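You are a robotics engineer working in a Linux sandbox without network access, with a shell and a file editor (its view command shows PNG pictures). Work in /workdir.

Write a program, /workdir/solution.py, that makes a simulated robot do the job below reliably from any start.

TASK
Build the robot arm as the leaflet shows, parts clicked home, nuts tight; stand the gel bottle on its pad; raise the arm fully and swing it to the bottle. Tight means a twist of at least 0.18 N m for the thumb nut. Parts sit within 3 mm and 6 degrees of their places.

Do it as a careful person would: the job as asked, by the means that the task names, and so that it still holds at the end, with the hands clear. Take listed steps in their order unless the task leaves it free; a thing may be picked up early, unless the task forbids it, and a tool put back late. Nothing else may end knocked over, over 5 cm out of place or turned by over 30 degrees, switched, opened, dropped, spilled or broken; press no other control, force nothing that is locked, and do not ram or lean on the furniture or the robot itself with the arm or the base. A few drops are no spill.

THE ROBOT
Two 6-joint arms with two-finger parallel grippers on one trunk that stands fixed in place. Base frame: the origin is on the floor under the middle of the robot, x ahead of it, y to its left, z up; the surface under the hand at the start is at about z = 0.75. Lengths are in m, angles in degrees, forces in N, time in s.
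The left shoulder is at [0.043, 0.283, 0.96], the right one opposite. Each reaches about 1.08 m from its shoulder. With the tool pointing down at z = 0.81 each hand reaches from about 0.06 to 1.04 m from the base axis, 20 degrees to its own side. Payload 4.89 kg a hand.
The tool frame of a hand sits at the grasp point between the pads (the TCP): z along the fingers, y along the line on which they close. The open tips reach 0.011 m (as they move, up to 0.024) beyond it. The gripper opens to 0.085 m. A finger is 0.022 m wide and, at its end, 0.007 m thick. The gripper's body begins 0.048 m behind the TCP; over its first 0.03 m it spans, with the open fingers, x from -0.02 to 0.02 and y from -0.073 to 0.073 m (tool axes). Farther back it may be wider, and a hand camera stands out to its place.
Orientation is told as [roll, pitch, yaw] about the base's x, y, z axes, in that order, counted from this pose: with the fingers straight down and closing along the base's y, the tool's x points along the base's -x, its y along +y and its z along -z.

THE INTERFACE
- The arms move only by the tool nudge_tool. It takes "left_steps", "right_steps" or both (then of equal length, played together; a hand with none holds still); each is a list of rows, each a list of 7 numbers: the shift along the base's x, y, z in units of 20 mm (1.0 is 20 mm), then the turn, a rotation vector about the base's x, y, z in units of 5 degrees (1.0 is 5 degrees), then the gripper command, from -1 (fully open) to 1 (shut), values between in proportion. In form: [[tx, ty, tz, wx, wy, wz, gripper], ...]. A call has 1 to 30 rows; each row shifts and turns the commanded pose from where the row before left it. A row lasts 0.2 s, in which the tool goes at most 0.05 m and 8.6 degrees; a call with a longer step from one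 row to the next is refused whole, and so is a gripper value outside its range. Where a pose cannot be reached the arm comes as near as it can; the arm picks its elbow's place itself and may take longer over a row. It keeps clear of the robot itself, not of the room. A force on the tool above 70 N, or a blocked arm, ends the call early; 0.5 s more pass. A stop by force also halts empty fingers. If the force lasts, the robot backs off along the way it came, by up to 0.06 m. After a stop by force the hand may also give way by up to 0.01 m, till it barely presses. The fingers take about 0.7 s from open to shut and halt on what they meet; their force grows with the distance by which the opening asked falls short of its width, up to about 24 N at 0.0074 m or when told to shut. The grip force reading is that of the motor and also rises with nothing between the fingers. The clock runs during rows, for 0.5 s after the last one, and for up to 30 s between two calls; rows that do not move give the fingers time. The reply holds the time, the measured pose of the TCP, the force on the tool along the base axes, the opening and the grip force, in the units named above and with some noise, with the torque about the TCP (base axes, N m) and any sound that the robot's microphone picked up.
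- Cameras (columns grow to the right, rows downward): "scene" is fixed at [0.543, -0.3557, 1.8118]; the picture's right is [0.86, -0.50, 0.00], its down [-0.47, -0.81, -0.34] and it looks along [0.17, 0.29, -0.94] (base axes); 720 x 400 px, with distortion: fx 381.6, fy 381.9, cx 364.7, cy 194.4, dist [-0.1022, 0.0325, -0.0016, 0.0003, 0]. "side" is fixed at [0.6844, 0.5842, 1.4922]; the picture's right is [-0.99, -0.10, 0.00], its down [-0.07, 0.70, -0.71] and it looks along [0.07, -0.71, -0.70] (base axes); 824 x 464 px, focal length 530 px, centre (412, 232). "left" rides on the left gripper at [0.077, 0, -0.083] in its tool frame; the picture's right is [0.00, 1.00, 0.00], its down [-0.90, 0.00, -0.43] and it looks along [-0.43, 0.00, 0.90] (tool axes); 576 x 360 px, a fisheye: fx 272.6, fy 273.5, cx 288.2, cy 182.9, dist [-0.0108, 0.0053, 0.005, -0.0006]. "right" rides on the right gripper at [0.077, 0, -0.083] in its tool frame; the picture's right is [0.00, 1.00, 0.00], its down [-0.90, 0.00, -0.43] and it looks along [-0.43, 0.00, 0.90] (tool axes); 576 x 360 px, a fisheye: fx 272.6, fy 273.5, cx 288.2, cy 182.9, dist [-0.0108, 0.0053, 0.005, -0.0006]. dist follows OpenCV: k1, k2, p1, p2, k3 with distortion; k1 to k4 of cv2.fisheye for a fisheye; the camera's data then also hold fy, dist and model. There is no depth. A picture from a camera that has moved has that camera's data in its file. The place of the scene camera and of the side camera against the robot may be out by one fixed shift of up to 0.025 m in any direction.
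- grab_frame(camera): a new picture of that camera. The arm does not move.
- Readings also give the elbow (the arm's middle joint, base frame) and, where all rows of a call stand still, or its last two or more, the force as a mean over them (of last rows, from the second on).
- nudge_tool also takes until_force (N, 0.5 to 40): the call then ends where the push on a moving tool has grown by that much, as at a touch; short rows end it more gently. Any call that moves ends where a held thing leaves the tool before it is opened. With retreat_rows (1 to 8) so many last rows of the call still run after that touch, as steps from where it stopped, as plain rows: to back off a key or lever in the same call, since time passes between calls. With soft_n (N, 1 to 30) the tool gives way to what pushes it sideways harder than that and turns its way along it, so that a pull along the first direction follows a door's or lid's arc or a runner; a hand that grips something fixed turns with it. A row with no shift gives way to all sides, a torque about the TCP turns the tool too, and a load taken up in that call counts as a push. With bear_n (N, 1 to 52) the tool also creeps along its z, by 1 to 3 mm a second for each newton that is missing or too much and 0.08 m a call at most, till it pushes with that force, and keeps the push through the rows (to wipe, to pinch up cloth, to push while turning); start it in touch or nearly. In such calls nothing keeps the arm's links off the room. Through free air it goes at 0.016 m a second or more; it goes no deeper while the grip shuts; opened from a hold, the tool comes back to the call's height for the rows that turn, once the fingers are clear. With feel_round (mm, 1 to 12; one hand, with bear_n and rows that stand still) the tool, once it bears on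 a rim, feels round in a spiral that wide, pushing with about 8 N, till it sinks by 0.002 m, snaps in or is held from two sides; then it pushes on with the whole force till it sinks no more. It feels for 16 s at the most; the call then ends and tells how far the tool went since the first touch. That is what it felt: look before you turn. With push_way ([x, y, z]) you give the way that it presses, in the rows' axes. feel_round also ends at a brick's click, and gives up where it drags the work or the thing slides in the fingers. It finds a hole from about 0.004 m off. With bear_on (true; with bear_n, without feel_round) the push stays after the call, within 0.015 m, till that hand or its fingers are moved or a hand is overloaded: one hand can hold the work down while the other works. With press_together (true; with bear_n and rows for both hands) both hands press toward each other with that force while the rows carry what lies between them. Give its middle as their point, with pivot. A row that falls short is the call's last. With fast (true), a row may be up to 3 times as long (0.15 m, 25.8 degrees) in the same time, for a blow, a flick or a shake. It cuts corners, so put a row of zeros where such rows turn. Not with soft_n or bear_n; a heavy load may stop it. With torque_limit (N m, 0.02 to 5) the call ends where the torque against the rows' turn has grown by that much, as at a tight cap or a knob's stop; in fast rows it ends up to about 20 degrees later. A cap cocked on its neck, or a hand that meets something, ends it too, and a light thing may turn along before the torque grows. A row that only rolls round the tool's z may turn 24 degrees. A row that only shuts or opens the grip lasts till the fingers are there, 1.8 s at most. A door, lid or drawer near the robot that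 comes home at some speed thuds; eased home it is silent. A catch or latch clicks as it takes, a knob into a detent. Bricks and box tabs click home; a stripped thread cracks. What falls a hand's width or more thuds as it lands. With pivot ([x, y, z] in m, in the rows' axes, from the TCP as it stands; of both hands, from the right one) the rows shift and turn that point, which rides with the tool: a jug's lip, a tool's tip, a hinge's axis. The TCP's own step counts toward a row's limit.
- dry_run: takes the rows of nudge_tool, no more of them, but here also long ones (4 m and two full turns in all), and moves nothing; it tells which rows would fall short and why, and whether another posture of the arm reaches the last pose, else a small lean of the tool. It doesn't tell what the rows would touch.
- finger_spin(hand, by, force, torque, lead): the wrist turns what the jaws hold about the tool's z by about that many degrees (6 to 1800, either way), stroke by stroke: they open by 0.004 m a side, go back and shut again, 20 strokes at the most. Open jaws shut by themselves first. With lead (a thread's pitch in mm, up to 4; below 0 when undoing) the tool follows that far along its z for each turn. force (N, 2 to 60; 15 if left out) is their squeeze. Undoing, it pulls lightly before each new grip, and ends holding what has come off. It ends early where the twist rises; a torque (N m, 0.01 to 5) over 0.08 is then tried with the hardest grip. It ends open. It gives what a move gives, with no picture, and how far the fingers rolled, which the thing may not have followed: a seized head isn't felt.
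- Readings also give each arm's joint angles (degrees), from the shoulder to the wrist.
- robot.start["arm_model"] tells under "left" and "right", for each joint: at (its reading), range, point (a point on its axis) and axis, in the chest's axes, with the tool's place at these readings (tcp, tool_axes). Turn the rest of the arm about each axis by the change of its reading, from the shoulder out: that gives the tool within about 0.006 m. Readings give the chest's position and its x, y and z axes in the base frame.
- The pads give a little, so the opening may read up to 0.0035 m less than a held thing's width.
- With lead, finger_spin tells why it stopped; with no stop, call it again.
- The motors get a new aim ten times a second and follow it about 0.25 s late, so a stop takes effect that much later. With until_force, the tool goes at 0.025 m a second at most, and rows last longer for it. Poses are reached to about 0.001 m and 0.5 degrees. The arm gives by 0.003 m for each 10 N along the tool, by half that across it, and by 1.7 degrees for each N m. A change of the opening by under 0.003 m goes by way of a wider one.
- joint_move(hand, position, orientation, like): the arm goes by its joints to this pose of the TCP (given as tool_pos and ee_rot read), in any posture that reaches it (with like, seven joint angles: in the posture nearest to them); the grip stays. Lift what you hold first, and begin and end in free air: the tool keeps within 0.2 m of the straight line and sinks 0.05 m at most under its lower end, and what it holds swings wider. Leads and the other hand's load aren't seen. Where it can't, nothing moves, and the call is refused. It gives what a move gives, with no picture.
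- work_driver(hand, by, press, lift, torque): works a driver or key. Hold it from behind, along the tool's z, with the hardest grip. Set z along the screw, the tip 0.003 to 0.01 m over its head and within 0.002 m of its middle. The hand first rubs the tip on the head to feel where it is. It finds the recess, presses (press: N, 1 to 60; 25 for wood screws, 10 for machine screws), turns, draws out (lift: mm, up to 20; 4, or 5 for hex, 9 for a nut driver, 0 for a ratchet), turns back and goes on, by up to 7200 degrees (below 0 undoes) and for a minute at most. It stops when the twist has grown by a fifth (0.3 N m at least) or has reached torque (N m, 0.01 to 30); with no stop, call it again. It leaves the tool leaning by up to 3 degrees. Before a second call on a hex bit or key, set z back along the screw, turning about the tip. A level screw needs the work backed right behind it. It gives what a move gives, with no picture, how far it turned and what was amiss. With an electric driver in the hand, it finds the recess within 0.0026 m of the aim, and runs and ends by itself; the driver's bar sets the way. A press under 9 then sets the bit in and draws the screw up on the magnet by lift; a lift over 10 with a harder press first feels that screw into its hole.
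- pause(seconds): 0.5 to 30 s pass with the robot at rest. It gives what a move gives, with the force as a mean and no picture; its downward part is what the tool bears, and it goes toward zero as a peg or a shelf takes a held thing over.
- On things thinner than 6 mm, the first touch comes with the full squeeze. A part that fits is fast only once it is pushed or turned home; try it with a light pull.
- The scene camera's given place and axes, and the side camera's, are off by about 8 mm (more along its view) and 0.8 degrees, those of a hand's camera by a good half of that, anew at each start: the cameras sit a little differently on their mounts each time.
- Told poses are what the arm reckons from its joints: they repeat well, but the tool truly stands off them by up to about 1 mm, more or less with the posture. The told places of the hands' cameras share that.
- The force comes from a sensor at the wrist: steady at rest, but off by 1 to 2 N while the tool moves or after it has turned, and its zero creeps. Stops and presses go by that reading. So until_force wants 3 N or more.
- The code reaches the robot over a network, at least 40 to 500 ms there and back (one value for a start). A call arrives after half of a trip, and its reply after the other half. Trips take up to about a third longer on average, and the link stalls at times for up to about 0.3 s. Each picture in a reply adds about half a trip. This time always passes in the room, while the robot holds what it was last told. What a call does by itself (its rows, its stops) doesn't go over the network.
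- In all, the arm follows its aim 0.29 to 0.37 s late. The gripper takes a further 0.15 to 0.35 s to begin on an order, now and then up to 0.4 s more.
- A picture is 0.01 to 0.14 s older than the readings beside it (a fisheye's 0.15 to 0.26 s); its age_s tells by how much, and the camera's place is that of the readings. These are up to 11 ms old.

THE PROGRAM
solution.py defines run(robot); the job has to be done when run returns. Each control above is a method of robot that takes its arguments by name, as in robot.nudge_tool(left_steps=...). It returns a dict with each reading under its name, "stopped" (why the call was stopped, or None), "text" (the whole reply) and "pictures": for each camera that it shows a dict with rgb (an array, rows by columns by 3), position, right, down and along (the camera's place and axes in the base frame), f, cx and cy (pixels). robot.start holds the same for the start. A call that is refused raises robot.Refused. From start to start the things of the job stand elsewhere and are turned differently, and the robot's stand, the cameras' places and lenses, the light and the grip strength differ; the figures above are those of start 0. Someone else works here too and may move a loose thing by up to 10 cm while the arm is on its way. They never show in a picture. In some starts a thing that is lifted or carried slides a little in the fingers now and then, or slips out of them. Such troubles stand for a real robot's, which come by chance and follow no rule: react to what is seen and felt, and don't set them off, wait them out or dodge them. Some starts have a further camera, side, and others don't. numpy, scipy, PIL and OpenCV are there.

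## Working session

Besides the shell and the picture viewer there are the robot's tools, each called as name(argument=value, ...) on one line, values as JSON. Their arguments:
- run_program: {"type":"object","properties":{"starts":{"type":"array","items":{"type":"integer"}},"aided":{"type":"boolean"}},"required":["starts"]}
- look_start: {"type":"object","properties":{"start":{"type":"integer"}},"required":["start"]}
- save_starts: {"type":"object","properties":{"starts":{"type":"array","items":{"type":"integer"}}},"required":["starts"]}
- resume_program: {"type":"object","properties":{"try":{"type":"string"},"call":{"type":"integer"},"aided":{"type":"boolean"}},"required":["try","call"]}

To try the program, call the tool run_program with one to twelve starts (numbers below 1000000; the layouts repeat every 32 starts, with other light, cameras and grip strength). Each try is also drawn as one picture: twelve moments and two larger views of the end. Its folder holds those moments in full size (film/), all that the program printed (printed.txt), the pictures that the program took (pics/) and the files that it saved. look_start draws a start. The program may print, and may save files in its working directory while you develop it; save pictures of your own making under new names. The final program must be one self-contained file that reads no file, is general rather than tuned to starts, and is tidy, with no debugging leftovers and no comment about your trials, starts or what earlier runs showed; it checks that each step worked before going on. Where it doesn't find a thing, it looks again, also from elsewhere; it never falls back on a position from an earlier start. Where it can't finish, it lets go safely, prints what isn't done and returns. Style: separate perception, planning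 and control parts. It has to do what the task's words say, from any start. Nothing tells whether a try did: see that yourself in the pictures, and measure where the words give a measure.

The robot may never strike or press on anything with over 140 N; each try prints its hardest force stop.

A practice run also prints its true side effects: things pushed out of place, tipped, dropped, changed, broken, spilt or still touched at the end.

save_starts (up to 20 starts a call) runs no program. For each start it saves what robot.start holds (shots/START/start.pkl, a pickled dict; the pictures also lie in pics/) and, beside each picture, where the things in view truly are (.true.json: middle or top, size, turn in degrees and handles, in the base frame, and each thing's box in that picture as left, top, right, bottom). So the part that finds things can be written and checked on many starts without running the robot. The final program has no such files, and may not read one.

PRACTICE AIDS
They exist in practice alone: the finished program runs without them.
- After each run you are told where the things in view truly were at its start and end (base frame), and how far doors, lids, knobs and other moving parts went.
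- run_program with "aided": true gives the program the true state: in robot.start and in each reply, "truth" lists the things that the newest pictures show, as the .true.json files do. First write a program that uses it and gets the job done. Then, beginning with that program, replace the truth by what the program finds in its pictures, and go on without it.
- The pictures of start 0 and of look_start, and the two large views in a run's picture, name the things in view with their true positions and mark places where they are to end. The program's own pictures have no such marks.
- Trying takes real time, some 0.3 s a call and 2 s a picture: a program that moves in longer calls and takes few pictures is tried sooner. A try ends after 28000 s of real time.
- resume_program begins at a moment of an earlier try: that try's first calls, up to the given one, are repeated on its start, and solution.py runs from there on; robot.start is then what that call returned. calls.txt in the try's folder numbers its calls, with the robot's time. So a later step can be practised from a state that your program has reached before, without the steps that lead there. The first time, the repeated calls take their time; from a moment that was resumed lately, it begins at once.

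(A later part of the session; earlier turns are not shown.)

```bash
cd /workdir && cat > tmp/ends.py <<'EOF'
import numpy as np
# start: base(x,y,yaw), forearm, bottle, cell, cell, cover, shoulder, weight, nut, nut, wrist, block, jaw, jaw
E = {
99:[(820,-190,-90),(816,-184,888),(755,-318,816),(755,-73,785),(755,-147,786),(755,-110,786),(894,-106,820),(875,-49,818),(841,-126,868),(822,-169,890),(811,-198,918),(794,-236,928),(809,-259,945),(768,-241,945)],
100:[(770,-240,-90),(766,-235,888),(705,-367,816),(705,-123,785),(705,-197,786),(705,-160,786),(844,-157,820),(825,-100,818),(772,-219,890),(791,-176,868),(761,-248,918),(745,-286,928),(718,-291,945),(759,-309,945)],
101:[(720,-190,-90),(716,-186,888),(655,-319,816),(655,-147,785),(655,-73,785),(655,-110,786),(794,-106,820),(775,-50,818),(722,-169,890),(741,-126,868),(710,-199,918),(694,-237,928),(709,-260,944),(668,-243,945)],
102:[(770,-240,-90),(766,-235,888),(706,-368,816),(705,-197,785),(705,-123,785),(705,-160,786),(844,-156,820),(825,-100,818),(772,-219,890),(791,-176,868),(760,-248,918),(744,-287,928),(717,-292,945),(759,-310,945)],
103:[(772,-202,-90),(767,-197,888),(707,-331,816),(707,-159,785),(707,-85,785),(707,-122,786),(845,-119,820),(827,-62,818),(773,-181,890),(793,-138,868),(762,-210,918),(745,-249,928),(760,-272,945),(719,-254,945)],
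104:[(669,-205,-89.5),(664,-200,888),(605,-333,816),(603,-163,785),(603,-89,786),(603,-126,786),(742,-121,820),(722,-64,818),(671,-184,890),(689,-141,868),(658,-213,918),(642,-252,928),(616,-257,945),(657,-275,945)],
106:[(897,-171,89),(901,-176,888),(965,-43,816),(960,-289,785),(961,-215,785),(961,-252,786),(822,-253,820),(839,-310,818),(895,-192,890),(875,-234,868),(907,-163,917),(924,-125,927),(909,-102,944),(950,-120,945)],
109:[(797,-298,83),(801,-304,887),(877,-179,816),(848,-422,785),(856,-349,785),(852,-385,786),(714,-373,820),(726,-431,818),(769,-359,868),(793,-319,890),(808,-292,917),(829,-256,927),(817,-231,944),(856,-254,944)],
116:[(820,-240,-90),(815,-234,888),(756,-368,816),(755,-123,785),(755,-197,785),(755,-160,786),(894,-156,820),(875,-100,818),(841,-176,868),(822,-219,890),(810,-247,918),(793,-286,928),(808,-309,945),(766,-290,945)],
119:[(720,-190,-90),(715,-184,888),(655,-318,816),(655,-73,785),(655,-147,785),(655,-110,786),(794,-106,820),(775,-49,818),(741,-126,868),(722,-169,890),(710,-197,918),(693,-235,928),(667,-240,945),(708,-258,945)],
121:[(796,-274,92),(800,-279,887),(855,-143,816),(863,-314,786),(866,-388,785),(864,-351,786),(726,-361,820),(747,-417,818),(778,-339,868),(795,-295,890),(805,-266,917),(820,-227,927),(804,-204,944),(846,-220,944)],
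123:[(770,-93,-90),(765,-87,888),(705,-221,816),(704,24,785),(704,-50,785),(704,-13,786),(843,-9,820),(824,48,818),(771,-72,890),(790,-29,868),(760,-101,918),(744,-139,928),(718,-144,945),(759,-162,945)],
}
names='forearm bottle cell1 cell2 cover shoulder weight nut1 nut2 wrist block jaw1 jaw2'.split()
L={}
for s,r in E.items():
    bx,by,a=r[0]; a=np.radians(a); R=np.array([[np.cos(a),np.sin(a)],[-np.sin(a),np.cos(a)]])
    p=np.array(r[1:],float); p[:,:2]=(p[:,:2]-[bx,by])@R.T
    for i,k in ((2,0),(7,0),(11,1)):
        if p[i,k]>p[i+1,k]: p[[i,i+1]]=p[[i+1,i]]
    L[s]=p
A=np.array(list(L.values())); m=np.median(A,0); d=np.linalg.norm(A-m,axis=2)
for i,n in enumerate(names): print(f'{n:9s}',m[i].round(1),'worst %.1f mm (start %d)'%(d[:,i].max(),list(L)[d[:,i].argmax()]))
print('bottle off pad centre',np.linalg.norm(A[:,1,:2]-[128.3,-64.5],axis=1).round(1))
EOF
OMP_NUM_THREADS=1 python3 tmp/ends.py; grep -n "finger_spin" -B12 -A22 solution.py | sed -n 1,80p
```

```text
forearm   [ -5.1  -4.4 888. ] worst 1.2 mm (start 101)
bottle    [128. -65. 816.] worst 1.7 mm (start 121)
cell1     [-117.  -65.  785.] worst 1.2 mm (start 121)
cell2     [-43. -65. 785.] worst 1.3 mm (start 121)
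cover     [-80. -65. 786.] worst 1.0 mm (start 123)
shoulder  [-84.   73.9 820. ] worst 1.3 mm (start 103)
weight    [-140.3   55.   818. ] worst 1.4 mm (start 121)
nut1      [-64.  21. 868.] worst 1.0 mm (start 123)
nut2      [-21.   2. 890.] worst 1.0 mm (start 103)
wrist     [  8. -10. 918.] worst 1.3 mm (start 121)
block     [ 46.1 -26.1 928. ] worst 1.5 mm (start 104)
jaw1      [ 51.3 -52.6 945. ] worst 1.9 mm (start 116)
jaw2      [ 69.1 -11.  945. ] worst 1.8 mm (start 104)
bottle off pad centre [0.6 1.4 0.9 0.6 0.9 1.1 1.5 0.6 0.6 0.6 1.1 0.6]
1994-        return not self.follow(self.way(goals, step), 2, until_force=force)
1995-
1996-    def press(self, force, way, **options):
1997-        return self.follow([], 4, bear_n=force, push_way=[float(v) for v in way], **options)
1998-
1999-    def grip(self, opening):
2000-        self.opening = opening
2001-        self.follow([], 3)
2002-
2003-    def spin(self, degrees, torque):
2004-        """Turns a nut clockwise, stroke by stroke. True if the twist rose to that torque."""
2005-        self.load = None
2006:        self.read(self.robot.finger_spin(hand=self.side, by=degrees, force=15, torque=torque,
2007-                                         lead=THREAD_PITCH))
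2008-        self.opening = self.gap
2009-        return "torque" in self.stopped
2010-
2011-    def look(self):
2012-        picture = self.robot.grab_frame(camera=self.side)["pictures"][self.side]
2013-        view = View(picture, self.camera, self.gap)
2014-        self.bias = self.bias + (view.tool - self.pose)[:3, 3]
2015-        self.arrive(view.tool)
2016-        return view
2017-
2018-    def hull(self):
2019-        """Points on the hand and on what it holds, in the tool's frame."""
2020-        points = hand_hull(max(self.gap, self.opening))
2021-        if self.load:
2022-            points = np.vstack([points, apply(self.held, self.load.kind.shape.patches[:, :3])])
2023-        return points
2024-
2025-
2026-def move_together(hands, goals):
2027-    ways = [hand.way([goal], 40) for hand, goal in zip(hands, goals)]
2028-    count = max(len(way) for way in ways) + 2
```

View /workdir/runs/043_start123/film.png

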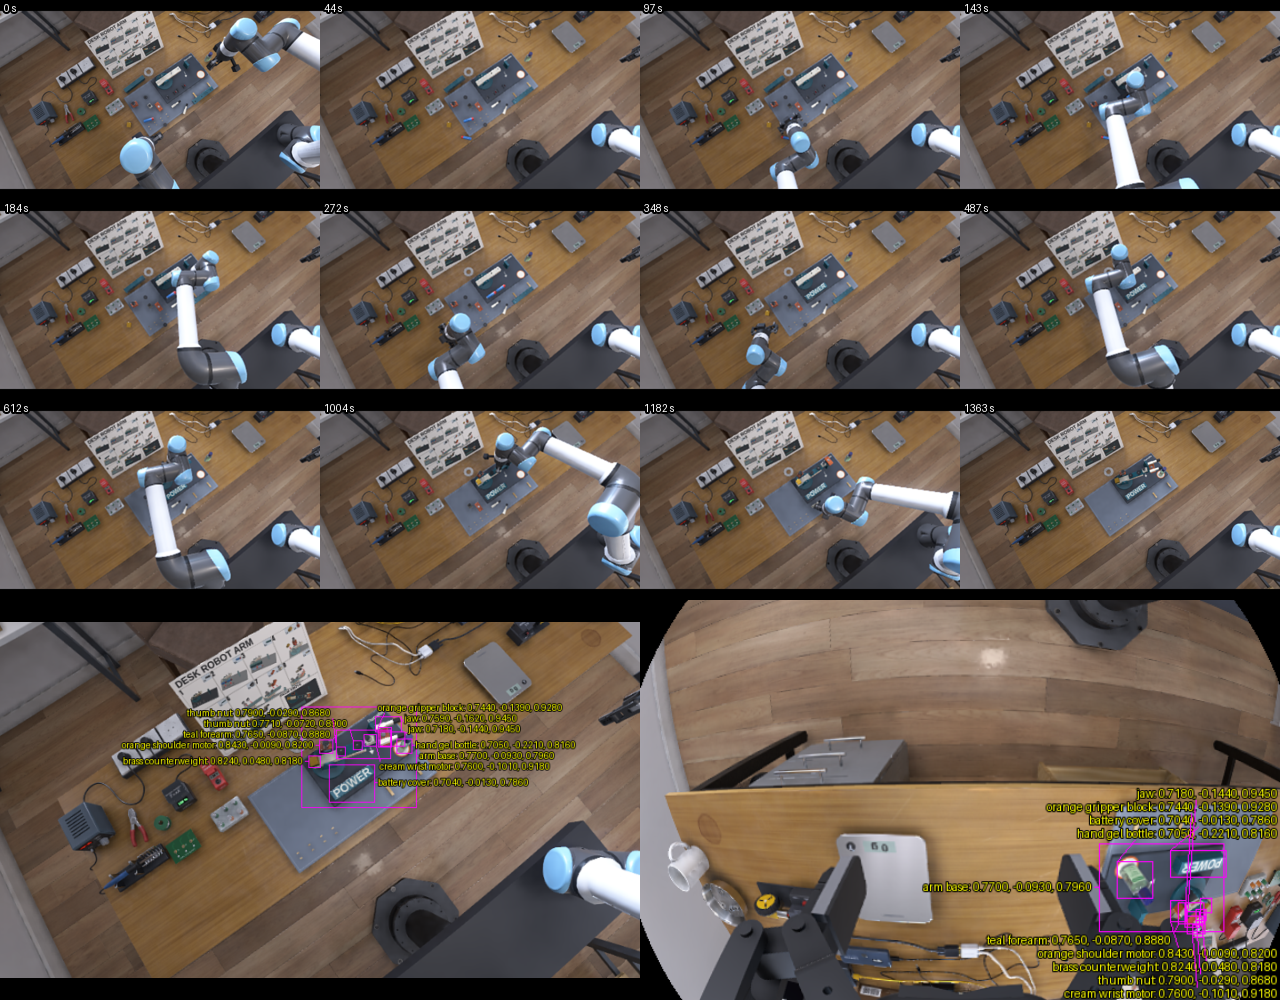

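```bash
cd /workdir && cmp solution.py runs/043_start123/solution.py && echo "identical to the file that was tried" && python3 -m py_compile solution.py && grep -nE "^(import|from) " solution.py; echo "-- file access / leftovers:"; grep -nE "open\(|pickle|np\.(load|save)|imwrite|imread|truth|DEBUG|TODO|/workdir|tracer" solution.py; echo "-- prints:"; grep -n "print(" solution.py; echo "-- setbacks in the 18 tries:"; grep -H Setback runs/04[123]_start*/printed.txt | sed 's#runs/04._##; s#/printed.txt##'
```

```text
identical to the file that was tried
1:import collections
2:import contextlib
3:import functools
4:import itertools
5:from dataclasses import dataclass, field
7:import cv2
8:import numpy as np
9:from scipy import ndimage
10:from scipy.spatial.transform import Rotation
-- file access / leftovers:
-- prints:
2228:                print("Giving up:", impasse)
2231:                print("Setback:", setback)
2480:    print("Not done: " + "; ".join(undone) if undone else "The arm is built, raised and swung.")
-- setbacks in the 18 tries:
start93:Setback: the fingers met something on their way to the cell
start93:Setback: the fingers met something on their way to the cell
start93:Setback: the fingers met something on their way to the cell
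start93:Setback: the cell has moved and needs another look
start93:Setback: the shoulder motor has moved and needs another look
start93:Setback: the shoulder motor has slid or met something
start96:Setback: the cell slipped out of the fingers
start98:Setback: the shoulder motor slipped out of the fingers
start98:Setback: the forearm slipped out of the fingers
start101:Setback: the fingers met something on their way to the thumb nut
start102:Setback: the counterweight slipped out of the fingers
start102:Setback: the wrist motor doesn't sit in the fingers as it should
start116:Setback: the counterweight slipped out of the fingers
start116:Setback: the gripper block slipped out of the fingers
start123:Setback: the counterweight doesn't lie as it did
start123:Setback: the counterweight isn't where it was
```

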